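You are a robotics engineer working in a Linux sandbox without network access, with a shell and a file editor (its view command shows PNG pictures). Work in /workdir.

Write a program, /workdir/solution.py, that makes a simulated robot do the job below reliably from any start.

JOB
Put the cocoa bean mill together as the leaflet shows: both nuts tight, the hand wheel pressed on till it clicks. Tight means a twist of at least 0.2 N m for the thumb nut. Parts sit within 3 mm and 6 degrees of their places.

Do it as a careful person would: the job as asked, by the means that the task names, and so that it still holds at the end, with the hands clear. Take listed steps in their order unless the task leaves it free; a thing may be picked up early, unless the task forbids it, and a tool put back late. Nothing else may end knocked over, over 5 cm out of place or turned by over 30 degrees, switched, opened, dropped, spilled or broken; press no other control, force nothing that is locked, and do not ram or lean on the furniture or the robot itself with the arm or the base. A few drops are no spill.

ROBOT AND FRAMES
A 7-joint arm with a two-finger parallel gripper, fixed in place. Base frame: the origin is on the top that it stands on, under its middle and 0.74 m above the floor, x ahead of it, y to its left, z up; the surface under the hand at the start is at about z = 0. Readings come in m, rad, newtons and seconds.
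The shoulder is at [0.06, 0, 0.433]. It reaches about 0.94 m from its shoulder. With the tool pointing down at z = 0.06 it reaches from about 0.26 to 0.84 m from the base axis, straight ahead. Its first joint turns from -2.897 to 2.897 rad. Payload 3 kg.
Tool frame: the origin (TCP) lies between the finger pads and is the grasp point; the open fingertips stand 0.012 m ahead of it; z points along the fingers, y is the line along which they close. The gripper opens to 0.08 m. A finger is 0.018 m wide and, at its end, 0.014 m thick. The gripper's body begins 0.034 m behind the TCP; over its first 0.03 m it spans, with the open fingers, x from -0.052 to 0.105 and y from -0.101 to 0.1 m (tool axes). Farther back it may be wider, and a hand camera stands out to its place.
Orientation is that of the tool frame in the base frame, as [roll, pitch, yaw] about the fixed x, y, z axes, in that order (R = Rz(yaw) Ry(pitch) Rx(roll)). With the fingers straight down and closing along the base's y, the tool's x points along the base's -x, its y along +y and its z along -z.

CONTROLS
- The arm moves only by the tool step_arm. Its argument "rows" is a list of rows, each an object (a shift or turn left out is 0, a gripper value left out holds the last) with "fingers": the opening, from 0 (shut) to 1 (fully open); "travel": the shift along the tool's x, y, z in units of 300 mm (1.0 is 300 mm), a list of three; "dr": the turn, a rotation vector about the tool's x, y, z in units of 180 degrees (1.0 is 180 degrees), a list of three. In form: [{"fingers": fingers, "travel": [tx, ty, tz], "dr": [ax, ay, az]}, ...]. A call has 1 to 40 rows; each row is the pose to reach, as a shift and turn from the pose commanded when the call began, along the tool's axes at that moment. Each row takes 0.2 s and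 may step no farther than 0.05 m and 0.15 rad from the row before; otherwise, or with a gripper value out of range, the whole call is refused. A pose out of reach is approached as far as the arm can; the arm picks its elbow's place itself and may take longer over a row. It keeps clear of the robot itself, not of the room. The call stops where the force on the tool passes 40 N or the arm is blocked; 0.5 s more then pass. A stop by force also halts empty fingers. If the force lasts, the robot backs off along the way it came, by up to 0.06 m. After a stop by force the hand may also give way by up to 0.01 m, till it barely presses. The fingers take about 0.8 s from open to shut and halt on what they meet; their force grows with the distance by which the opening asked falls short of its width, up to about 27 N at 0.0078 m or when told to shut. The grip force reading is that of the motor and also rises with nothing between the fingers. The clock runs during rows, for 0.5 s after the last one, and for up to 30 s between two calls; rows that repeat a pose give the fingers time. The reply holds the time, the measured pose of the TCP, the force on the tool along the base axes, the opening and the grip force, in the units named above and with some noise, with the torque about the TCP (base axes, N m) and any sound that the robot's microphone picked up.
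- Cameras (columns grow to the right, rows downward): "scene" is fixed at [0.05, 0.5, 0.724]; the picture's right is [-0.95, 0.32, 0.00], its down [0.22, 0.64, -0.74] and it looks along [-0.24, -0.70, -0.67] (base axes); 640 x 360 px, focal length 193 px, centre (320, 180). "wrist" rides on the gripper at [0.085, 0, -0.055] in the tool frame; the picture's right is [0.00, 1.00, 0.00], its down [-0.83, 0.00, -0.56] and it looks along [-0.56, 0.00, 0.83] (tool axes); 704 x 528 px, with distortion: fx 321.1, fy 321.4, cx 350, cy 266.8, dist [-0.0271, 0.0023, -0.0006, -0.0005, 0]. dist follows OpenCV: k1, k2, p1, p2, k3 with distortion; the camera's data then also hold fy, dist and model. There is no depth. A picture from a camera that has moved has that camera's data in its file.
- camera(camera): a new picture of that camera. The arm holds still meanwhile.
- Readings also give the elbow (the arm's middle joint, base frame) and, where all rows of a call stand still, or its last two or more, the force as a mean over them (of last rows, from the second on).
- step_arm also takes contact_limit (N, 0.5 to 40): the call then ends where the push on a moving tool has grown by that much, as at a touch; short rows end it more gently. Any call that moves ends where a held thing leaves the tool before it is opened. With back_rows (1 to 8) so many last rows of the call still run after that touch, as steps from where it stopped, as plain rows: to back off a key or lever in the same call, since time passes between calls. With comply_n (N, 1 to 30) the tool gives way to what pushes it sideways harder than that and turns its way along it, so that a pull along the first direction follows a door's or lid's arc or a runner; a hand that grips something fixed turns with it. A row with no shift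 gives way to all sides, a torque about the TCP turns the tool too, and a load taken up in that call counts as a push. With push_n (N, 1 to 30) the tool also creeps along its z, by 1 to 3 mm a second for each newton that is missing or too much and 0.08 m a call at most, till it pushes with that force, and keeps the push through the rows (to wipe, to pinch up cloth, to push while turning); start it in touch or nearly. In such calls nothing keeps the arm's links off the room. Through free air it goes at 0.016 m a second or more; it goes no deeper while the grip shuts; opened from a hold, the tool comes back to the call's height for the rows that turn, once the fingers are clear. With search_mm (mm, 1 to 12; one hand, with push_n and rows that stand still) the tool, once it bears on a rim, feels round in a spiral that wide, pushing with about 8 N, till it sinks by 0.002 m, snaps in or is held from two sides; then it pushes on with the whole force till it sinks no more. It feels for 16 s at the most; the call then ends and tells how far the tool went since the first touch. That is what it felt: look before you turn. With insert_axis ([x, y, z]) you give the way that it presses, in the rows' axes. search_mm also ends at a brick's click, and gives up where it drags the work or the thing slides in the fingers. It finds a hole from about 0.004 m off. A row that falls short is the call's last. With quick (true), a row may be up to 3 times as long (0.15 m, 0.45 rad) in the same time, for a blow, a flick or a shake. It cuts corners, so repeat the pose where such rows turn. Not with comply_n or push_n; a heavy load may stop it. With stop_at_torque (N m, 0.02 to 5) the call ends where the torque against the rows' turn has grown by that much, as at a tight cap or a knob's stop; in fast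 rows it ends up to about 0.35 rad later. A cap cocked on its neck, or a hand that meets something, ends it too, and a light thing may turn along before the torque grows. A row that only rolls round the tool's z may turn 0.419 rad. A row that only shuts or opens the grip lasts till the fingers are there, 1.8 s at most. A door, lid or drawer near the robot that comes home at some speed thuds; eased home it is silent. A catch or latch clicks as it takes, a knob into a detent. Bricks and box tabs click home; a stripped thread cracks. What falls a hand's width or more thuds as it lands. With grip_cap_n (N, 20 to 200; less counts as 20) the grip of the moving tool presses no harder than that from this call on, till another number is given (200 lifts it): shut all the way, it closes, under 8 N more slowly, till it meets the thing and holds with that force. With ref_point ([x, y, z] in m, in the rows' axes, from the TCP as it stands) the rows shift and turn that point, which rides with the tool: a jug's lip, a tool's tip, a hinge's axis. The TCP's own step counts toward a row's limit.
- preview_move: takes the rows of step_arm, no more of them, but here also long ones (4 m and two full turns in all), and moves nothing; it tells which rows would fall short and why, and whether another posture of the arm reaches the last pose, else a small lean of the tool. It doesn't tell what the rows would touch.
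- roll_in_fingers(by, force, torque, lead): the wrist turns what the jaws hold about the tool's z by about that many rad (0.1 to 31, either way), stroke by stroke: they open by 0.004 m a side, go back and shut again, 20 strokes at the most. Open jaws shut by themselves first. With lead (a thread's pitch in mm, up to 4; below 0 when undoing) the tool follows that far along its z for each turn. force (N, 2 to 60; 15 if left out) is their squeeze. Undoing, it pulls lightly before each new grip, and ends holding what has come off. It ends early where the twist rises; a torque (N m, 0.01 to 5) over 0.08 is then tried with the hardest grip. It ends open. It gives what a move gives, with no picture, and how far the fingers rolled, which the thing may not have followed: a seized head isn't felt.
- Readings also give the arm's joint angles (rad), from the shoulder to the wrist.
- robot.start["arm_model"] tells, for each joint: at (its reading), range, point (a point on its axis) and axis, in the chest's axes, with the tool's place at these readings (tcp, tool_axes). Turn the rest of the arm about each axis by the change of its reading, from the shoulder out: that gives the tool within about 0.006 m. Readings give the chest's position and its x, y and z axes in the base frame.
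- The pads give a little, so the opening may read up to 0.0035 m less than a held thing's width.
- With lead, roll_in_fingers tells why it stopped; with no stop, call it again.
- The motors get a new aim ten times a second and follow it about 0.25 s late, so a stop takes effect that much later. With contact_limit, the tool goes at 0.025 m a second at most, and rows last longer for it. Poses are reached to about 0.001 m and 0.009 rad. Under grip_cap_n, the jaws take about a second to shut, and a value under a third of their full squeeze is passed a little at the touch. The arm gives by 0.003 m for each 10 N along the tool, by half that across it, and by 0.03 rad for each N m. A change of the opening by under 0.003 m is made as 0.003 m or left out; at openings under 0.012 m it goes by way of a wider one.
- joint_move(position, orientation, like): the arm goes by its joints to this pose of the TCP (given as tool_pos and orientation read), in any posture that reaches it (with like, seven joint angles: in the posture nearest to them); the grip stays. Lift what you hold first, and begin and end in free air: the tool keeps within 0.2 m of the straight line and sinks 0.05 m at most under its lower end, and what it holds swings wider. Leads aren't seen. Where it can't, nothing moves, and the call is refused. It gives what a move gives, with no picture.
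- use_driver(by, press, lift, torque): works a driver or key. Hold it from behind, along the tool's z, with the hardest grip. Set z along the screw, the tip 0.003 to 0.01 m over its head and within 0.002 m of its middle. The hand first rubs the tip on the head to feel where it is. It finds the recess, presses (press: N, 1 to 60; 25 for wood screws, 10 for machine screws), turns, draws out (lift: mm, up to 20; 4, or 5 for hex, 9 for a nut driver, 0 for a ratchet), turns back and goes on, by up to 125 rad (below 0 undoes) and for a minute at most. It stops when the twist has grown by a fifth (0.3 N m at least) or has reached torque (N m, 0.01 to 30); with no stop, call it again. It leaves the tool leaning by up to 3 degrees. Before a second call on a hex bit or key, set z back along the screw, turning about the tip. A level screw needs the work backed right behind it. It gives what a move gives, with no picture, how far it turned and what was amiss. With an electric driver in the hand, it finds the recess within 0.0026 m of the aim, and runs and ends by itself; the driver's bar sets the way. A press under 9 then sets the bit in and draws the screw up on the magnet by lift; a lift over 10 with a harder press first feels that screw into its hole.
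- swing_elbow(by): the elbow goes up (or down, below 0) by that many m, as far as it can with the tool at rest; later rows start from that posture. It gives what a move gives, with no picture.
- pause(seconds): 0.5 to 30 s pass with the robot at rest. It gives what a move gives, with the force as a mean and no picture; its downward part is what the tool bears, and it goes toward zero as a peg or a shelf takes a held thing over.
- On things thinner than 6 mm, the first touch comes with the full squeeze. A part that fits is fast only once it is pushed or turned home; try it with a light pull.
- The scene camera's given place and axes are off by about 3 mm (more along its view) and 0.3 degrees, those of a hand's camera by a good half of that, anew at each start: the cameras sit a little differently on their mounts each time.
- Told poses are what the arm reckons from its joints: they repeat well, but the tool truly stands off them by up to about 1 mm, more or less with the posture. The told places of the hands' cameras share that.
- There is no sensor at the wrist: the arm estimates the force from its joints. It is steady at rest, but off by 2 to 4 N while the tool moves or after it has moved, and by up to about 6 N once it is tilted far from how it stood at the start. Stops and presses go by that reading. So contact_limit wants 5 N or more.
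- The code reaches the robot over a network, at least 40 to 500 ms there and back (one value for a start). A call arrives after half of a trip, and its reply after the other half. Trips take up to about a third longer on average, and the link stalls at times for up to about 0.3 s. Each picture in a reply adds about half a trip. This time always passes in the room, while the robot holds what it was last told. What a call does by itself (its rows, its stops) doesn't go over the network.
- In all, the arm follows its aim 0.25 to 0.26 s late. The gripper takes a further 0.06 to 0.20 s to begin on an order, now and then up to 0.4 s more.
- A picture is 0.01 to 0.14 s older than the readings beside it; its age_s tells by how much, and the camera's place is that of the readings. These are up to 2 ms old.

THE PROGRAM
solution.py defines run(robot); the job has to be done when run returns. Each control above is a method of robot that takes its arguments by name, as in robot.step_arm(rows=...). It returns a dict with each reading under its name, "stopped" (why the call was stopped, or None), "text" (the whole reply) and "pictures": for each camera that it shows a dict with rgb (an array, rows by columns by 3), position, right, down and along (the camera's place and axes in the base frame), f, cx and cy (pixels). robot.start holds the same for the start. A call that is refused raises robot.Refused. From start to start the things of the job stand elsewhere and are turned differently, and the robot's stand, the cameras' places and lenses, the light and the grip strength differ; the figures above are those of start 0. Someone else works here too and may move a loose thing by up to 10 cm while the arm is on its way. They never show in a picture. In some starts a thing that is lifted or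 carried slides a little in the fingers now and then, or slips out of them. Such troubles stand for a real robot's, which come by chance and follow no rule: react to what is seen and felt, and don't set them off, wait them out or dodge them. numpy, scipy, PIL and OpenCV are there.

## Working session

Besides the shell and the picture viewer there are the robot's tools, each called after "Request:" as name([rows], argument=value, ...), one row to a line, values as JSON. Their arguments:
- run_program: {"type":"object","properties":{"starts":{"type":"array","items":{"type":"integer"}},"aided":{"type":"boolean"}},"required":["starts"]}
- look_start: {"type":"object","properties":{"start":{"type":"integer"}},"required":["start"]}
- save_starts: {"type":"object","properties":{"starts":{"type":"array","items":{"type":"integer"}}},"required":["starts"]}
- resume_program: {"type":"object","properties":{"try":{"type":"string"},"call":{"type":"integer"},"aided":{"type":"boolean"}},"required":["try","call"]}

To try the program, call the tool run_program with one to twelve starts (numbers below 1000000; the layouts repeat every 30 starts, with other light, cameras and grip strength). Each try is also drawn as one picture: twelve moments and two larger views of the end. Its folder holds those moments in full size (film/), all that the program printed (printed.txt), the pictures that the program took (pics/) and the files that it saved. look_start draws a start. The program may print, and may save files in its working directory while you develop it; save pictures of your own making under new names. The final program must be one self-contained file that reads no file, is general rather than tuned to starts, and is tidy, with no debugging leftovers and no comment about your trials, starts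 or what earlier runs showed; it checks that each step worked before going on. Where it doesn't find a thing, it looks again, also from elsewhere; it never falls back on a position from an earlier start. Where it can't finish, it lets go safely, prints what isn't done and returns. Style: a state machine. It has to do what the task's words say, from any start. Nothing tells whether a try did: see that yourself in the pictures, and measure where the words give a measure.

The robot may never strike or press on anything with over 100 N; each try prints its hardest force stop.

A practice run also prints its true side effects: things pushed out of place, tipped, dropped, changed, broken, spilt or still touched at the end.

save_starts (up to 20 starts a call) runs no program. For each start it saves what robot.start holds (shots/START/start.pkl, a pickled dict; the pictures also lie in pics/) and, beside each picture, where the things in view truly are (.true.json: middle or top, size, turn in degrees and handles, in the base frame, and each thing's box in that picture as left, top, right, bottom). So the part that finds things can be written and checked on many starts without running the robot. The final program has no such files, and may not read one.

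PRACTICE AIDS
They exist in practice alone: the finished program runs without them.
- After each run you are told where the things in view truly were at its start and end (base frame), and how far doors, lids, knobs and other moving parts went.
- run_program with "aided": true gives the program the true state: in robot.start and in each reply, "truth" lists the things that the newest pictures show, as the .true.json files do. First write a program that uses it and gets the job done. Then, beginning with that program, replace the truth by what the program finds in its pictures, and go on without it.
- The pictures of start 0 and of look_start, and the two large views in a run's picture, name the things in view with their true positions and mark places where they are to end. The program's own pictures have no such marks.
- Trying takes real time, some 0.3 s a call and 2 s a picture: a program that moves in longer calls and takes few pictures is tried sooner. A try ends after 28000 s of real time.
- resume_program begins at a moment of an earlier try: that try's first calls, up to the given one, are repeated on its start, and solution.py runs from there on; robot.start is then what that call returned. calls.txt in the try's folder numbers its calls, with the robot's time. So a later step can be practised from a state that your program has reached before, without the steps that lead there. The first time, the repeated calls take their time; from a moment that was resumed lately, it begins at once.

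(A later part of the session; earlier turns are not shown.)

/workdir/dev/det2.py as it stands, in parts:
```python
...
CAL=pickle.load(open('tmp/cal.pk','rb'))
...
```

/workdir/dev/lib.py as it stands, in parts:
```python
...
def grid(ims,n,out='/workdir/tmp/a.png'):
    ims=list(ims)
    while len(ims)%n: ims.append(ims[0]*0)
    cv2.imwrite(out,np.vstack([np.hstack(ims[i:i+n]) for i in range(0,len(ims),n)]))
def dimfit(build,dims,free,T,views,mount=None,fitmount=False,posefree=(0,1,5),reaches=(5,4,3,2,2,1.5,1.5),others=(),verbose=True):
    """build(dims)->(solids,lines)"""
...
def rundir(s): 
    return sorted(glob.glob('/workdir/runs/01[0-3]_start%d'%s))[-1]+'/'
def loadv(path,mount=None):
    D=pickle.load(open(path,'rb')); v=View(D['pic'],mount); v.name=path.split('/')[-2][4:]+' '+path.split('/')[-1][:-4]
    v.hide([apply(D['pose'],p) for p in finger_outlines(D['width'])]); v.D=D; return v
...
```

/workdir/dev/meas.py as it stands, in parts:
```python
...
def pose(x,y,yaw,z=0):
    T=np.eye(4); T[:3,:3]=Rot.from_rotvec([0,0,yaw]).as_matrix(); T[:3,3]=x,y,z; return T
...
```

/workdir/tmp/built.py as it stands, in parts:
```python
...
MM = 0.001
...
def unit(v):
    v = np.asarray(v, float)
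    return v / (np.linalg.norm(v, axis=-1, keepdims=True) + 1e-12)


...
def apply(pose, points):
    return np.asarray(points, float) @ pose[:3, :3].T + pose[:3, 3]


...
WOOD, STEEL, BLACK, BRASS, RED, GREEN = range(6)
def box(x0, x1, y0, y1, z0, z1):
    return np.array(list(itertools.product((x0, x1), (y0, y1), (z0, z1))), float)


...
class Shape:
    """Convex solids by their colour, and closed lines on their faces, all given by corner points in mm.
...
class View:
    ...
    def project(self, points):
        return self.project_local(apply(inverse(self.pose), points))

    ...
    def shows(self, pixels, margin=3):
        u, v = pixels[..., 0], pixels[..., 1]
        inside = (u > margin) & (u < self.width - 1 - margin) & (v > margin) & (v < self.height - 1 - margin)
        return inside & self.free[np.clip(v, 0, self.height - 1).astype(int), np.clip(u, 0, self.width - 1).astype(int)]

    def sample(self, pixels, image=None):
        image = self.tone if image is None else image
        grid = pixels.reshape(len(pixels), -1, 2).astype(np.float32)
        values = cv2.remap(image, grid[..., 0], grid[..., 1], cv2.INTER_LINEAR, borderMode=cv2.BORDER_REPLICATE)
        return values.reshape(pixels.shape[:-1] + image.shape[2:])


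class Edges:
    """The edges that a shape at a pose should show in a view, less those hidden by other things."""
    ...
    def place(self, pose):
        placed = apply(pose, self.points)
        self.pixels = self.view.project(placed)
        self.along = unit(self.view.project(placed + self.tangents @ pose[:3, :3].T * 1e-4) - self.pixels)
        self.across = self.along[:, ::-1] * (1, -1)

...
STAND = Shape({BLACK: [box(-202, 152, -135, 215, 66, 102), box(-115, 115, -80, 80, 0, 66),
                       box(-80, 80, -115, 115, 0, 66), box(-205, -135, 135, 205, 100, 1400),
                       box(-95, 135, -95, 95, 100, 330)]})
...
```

View /workdir/tmp/a.png

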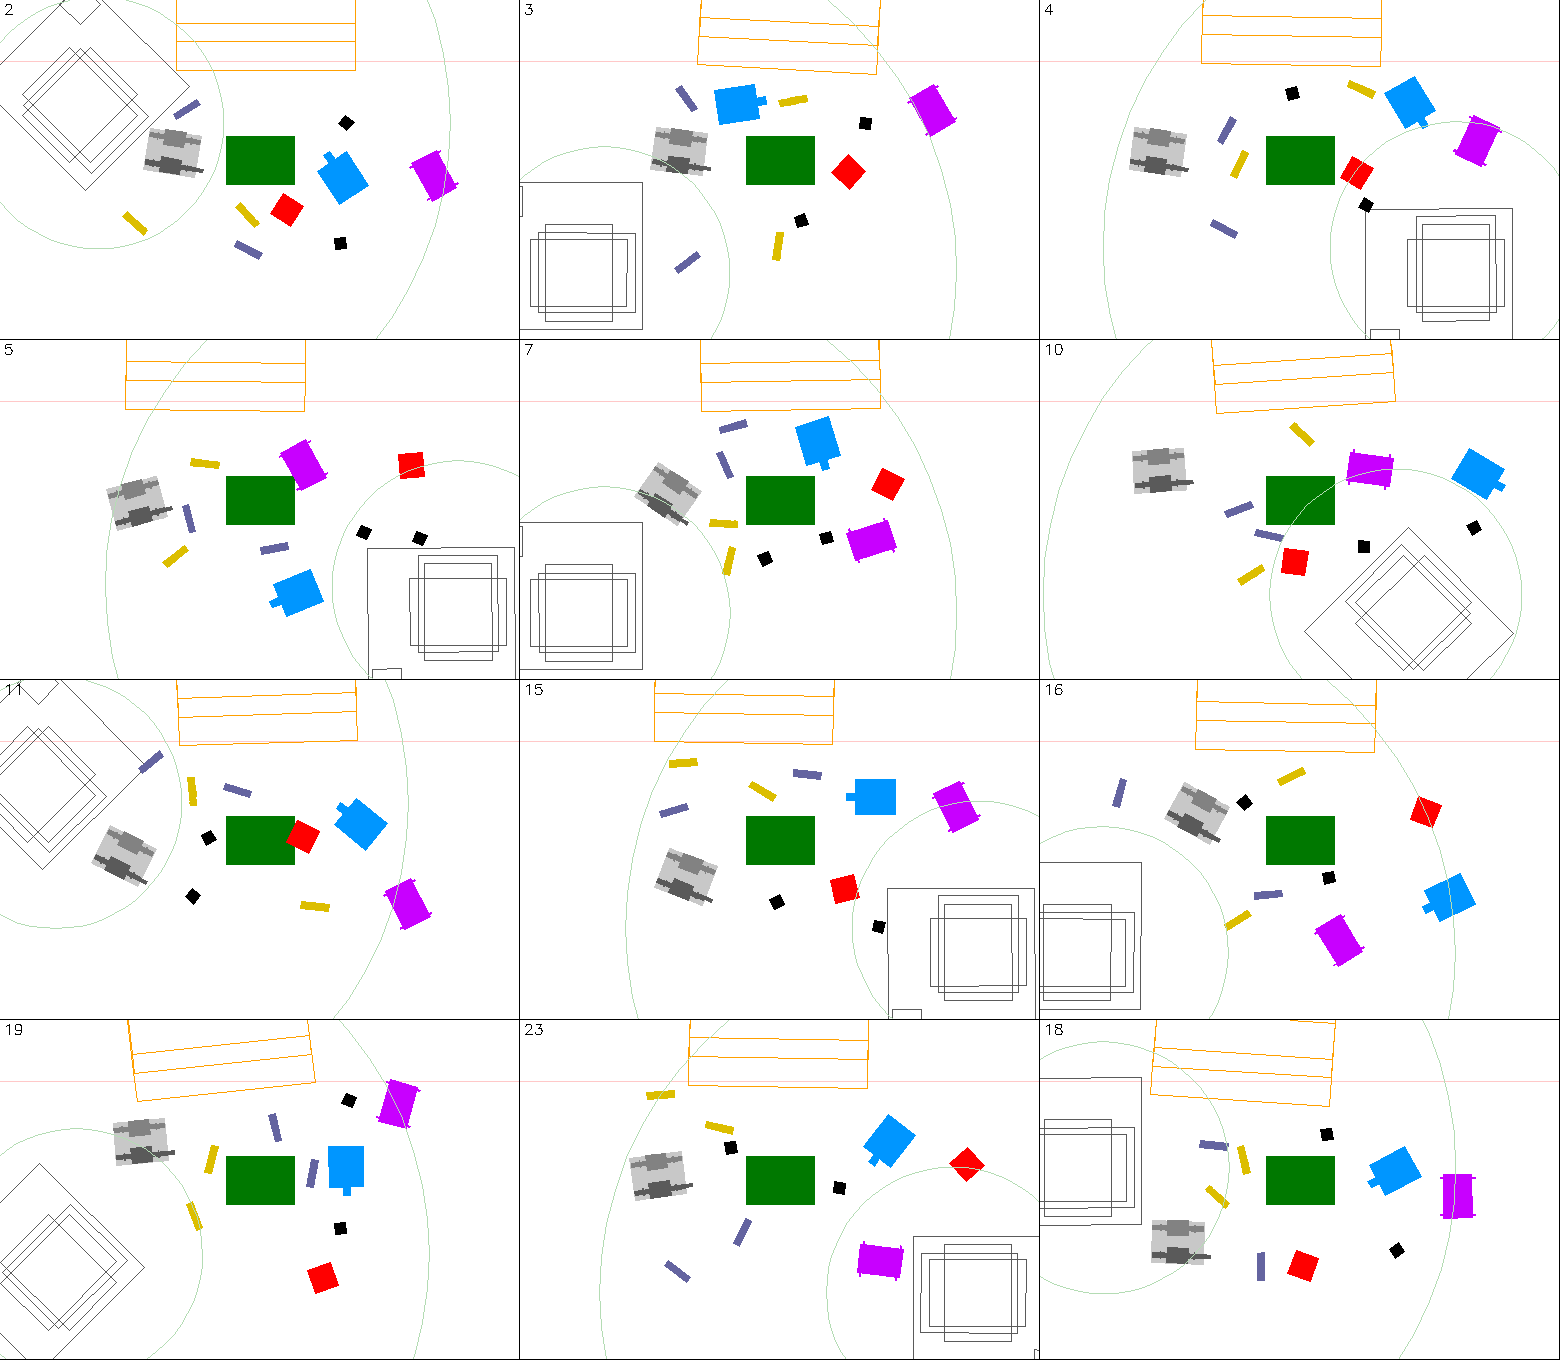

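```bash
cd /workdir && export OMP_NUM_THREADS=1 OPENBLAS_NUM_THREADS=1; cat > dev/t4.py <<'EOF'
from det2 import *
ims=[]
for s,n in ((4,'s2'),(5,'s2'),(11,'s1'),(4,'s0')):
    v=loadv(rundir(s)+n+'.pkl',CAL[s][1]); im=np.ascontiguousarray((255*(v.rgb[...,::-1]/255.)**0.6).astype(np.uint8))
    e=Edges(STAND,np.eye(4),v,step=5); e.place(np.eye(4))
    for p in e.pixels: cv2.circle(im,(int(p[0]*16),int(p[1]*16)),12,(255,0,255),-1,cv2.LINE_AA,4)
    ims.append(im)
grid(ims,2)
xs=np.arange(-0.8,0.8,0.004); ys=np.arange(0.55,-0.5,-0.004); P=np.stack(np.meshgrid(xs,ys,[0.]),-1)[:,:,0]
ims=[]
for s in (0,3,9,14,15,19,23,26,29):
    acc=np.zeros(P.shape,np.uint8); best=np.full(P.shape[:2],9.)
    for f in glob.glob(rundir(s)+'s?.pkl'):
        v=loadv(f,CAL[s][1]); W=apply(CAL[s][0],P); px=v.project(W); ok=v.shows(px)&(unit(W-v.eye)@v.pose[:3,2]>0.5); d=np.linalg.norm(W-v.eye,axis=2)
        m=ok&(d<best); acc[m]=v.sample(px,v.rgb)[m][:,::-1]; best[m]=d[m]
    for y in (0.235,0.3): acc[int((0.55-y)/0.004)]=(0,0,255)
    cv2.putText(acc,str(s),(3,14),0,0.5,(0,255,255),1); ims.append(acc)
grid(ims,3,'/workdir/tmp/b.png')
EOF
python3 dev/t4.py
```

```text
(no output)
```

View /workdir/tmp/a.png

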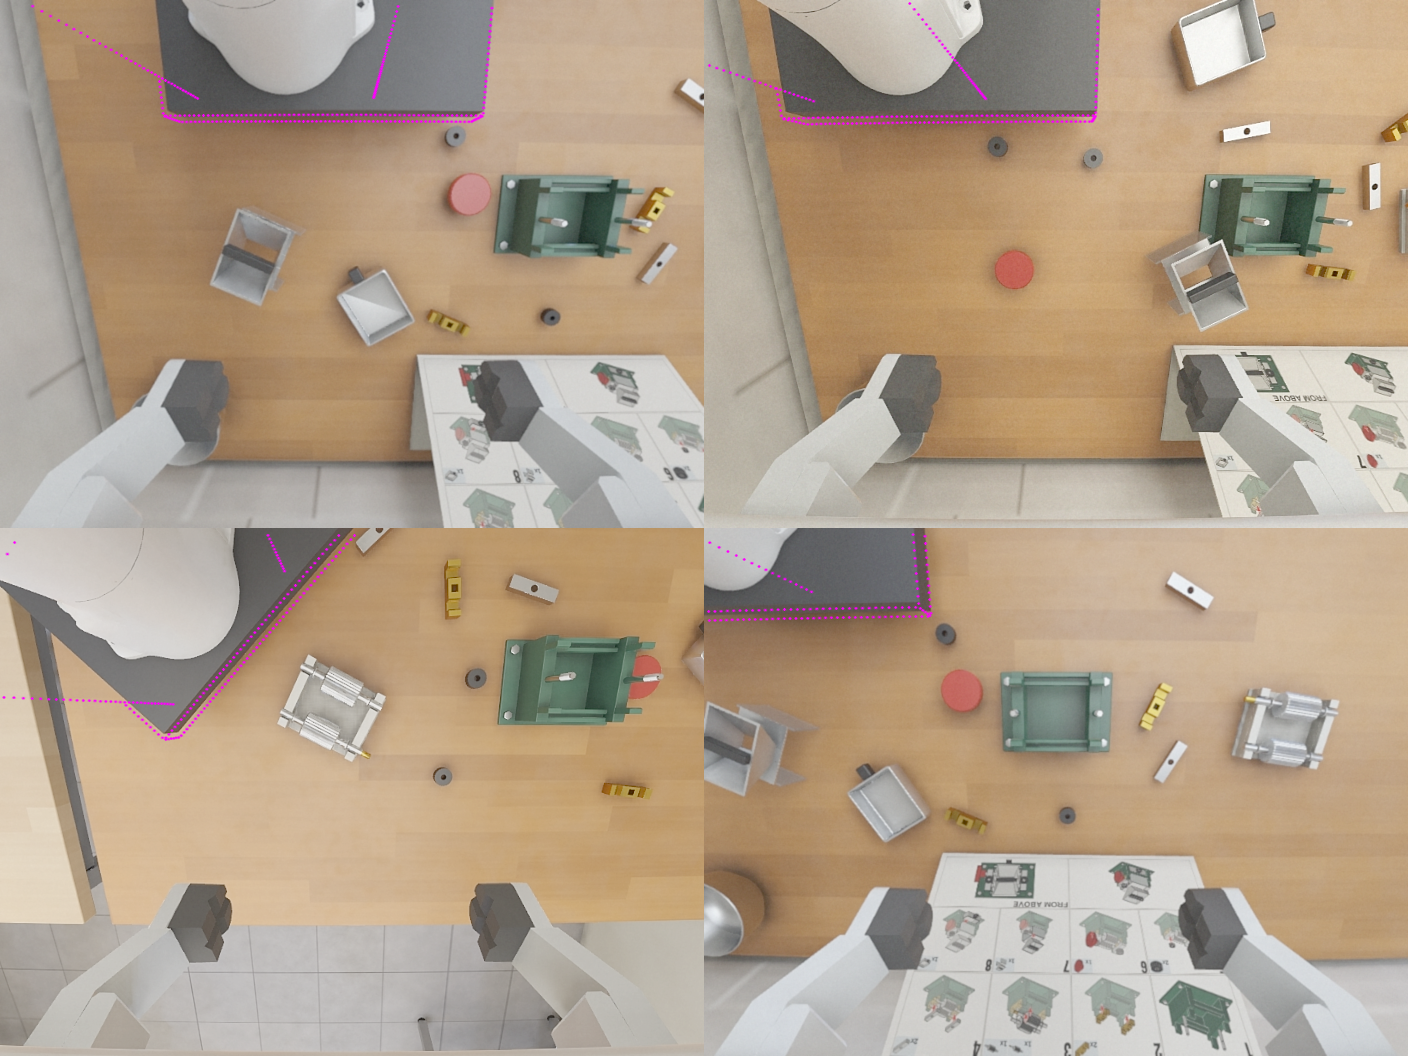

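View /workdir/tmp/b.png

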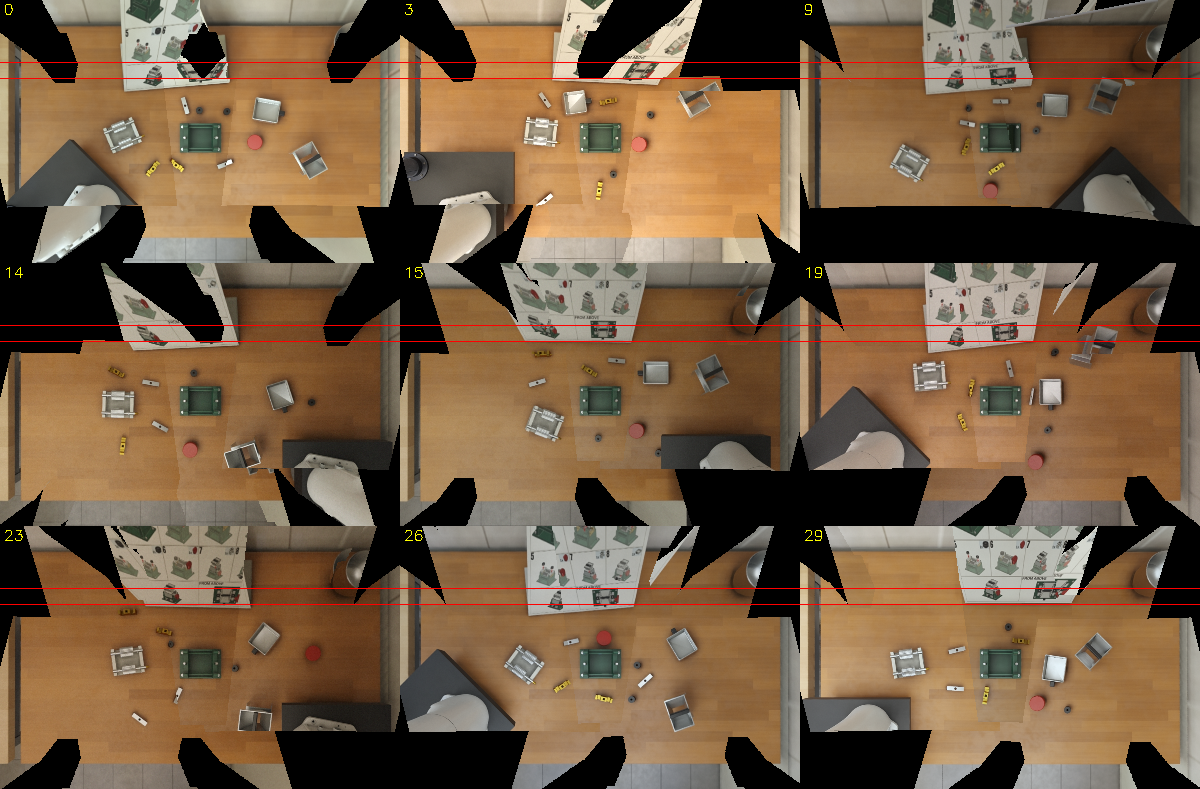

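```bash
cd /workdir && export OMP_NUM_THREADS=1 OPENBLAS_NUM_THREADS=1; cat > dev/t4.py <<'EOF'
from det2 import *
def build(d): return [box(-200,d['x1'],d['y0'],d['y1'],d['z0'],d['z1'])],[]
V=[]
for s in (4,5,11,13,2,10,15,20,9,18,29,0):
    for f in glob.glob(rundir(s)+'[sc]?.pkl'):
        v=loadv(f,CAL[s][1]); v.told=v.pose.copy(); V.append(v)
d=dict(x1=148,y0=-131,y1=211,z0=68,z1=100)
d,T,_=dimfit(build,d,list(d),np.eye(4),V,posefree=(),reaches=(5,4,3,3,2,2,1.5,1.5,1.5),others=[(Shape({STEEL:[box(-150,135,-95,95,101,400)]}),np.eye(4))])
sh=Shape({STEEL:build(d)[0]}); ims=[]
for v in V:
    for c in ((d['x1'],d['y1'],85),(d['x1'],d['y0'],85)):
        c=np.array(c)*MM; p=v.project(c)
        if v.shows(p,40) and (c-v.eye)@v.pose[:3,2]>0.05 and np.hypot(*(c-v.eye)[:2])>0.15:
            s=4; M=np.array([[s,0,150-s*p[0]],[0,s,150-s*p[1]]]); im=cv2.warpAffine((255*(v.rgb[...,::-1]/255.)**0.5).astype(np.uint8),M,(300,300),flags=cv2.INTER_CUBIC)
            e=Edges(sh,np.eye(4),v,step=3); e.place(np.eye(4))
            for q in e.pixels@M[:,:2].T+M[:,2]: cv2.circle(im,(int(q[0]*16),int(q[1]*16)),14,(255,0,255),-1,cv2.LINE_AA,4)
            ims.append((np.linalg.norm(c-v.eye),im))
ims.sort(key=lambda x:x[0]); grid([i[1] for i in ims[:10]],5)
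EOF
python3 dev/t4.py
```

```text
inl 0.59 rms 0.21 pose [0. 0. 0.] [0. 0. 0.] mount [0. 0. 0.] [0. 0. 0.] {'x1': 146.85, 'y0': -129.92, 'y1': 215.86, 'z0': 68.25, 'z1': 101.8}
```

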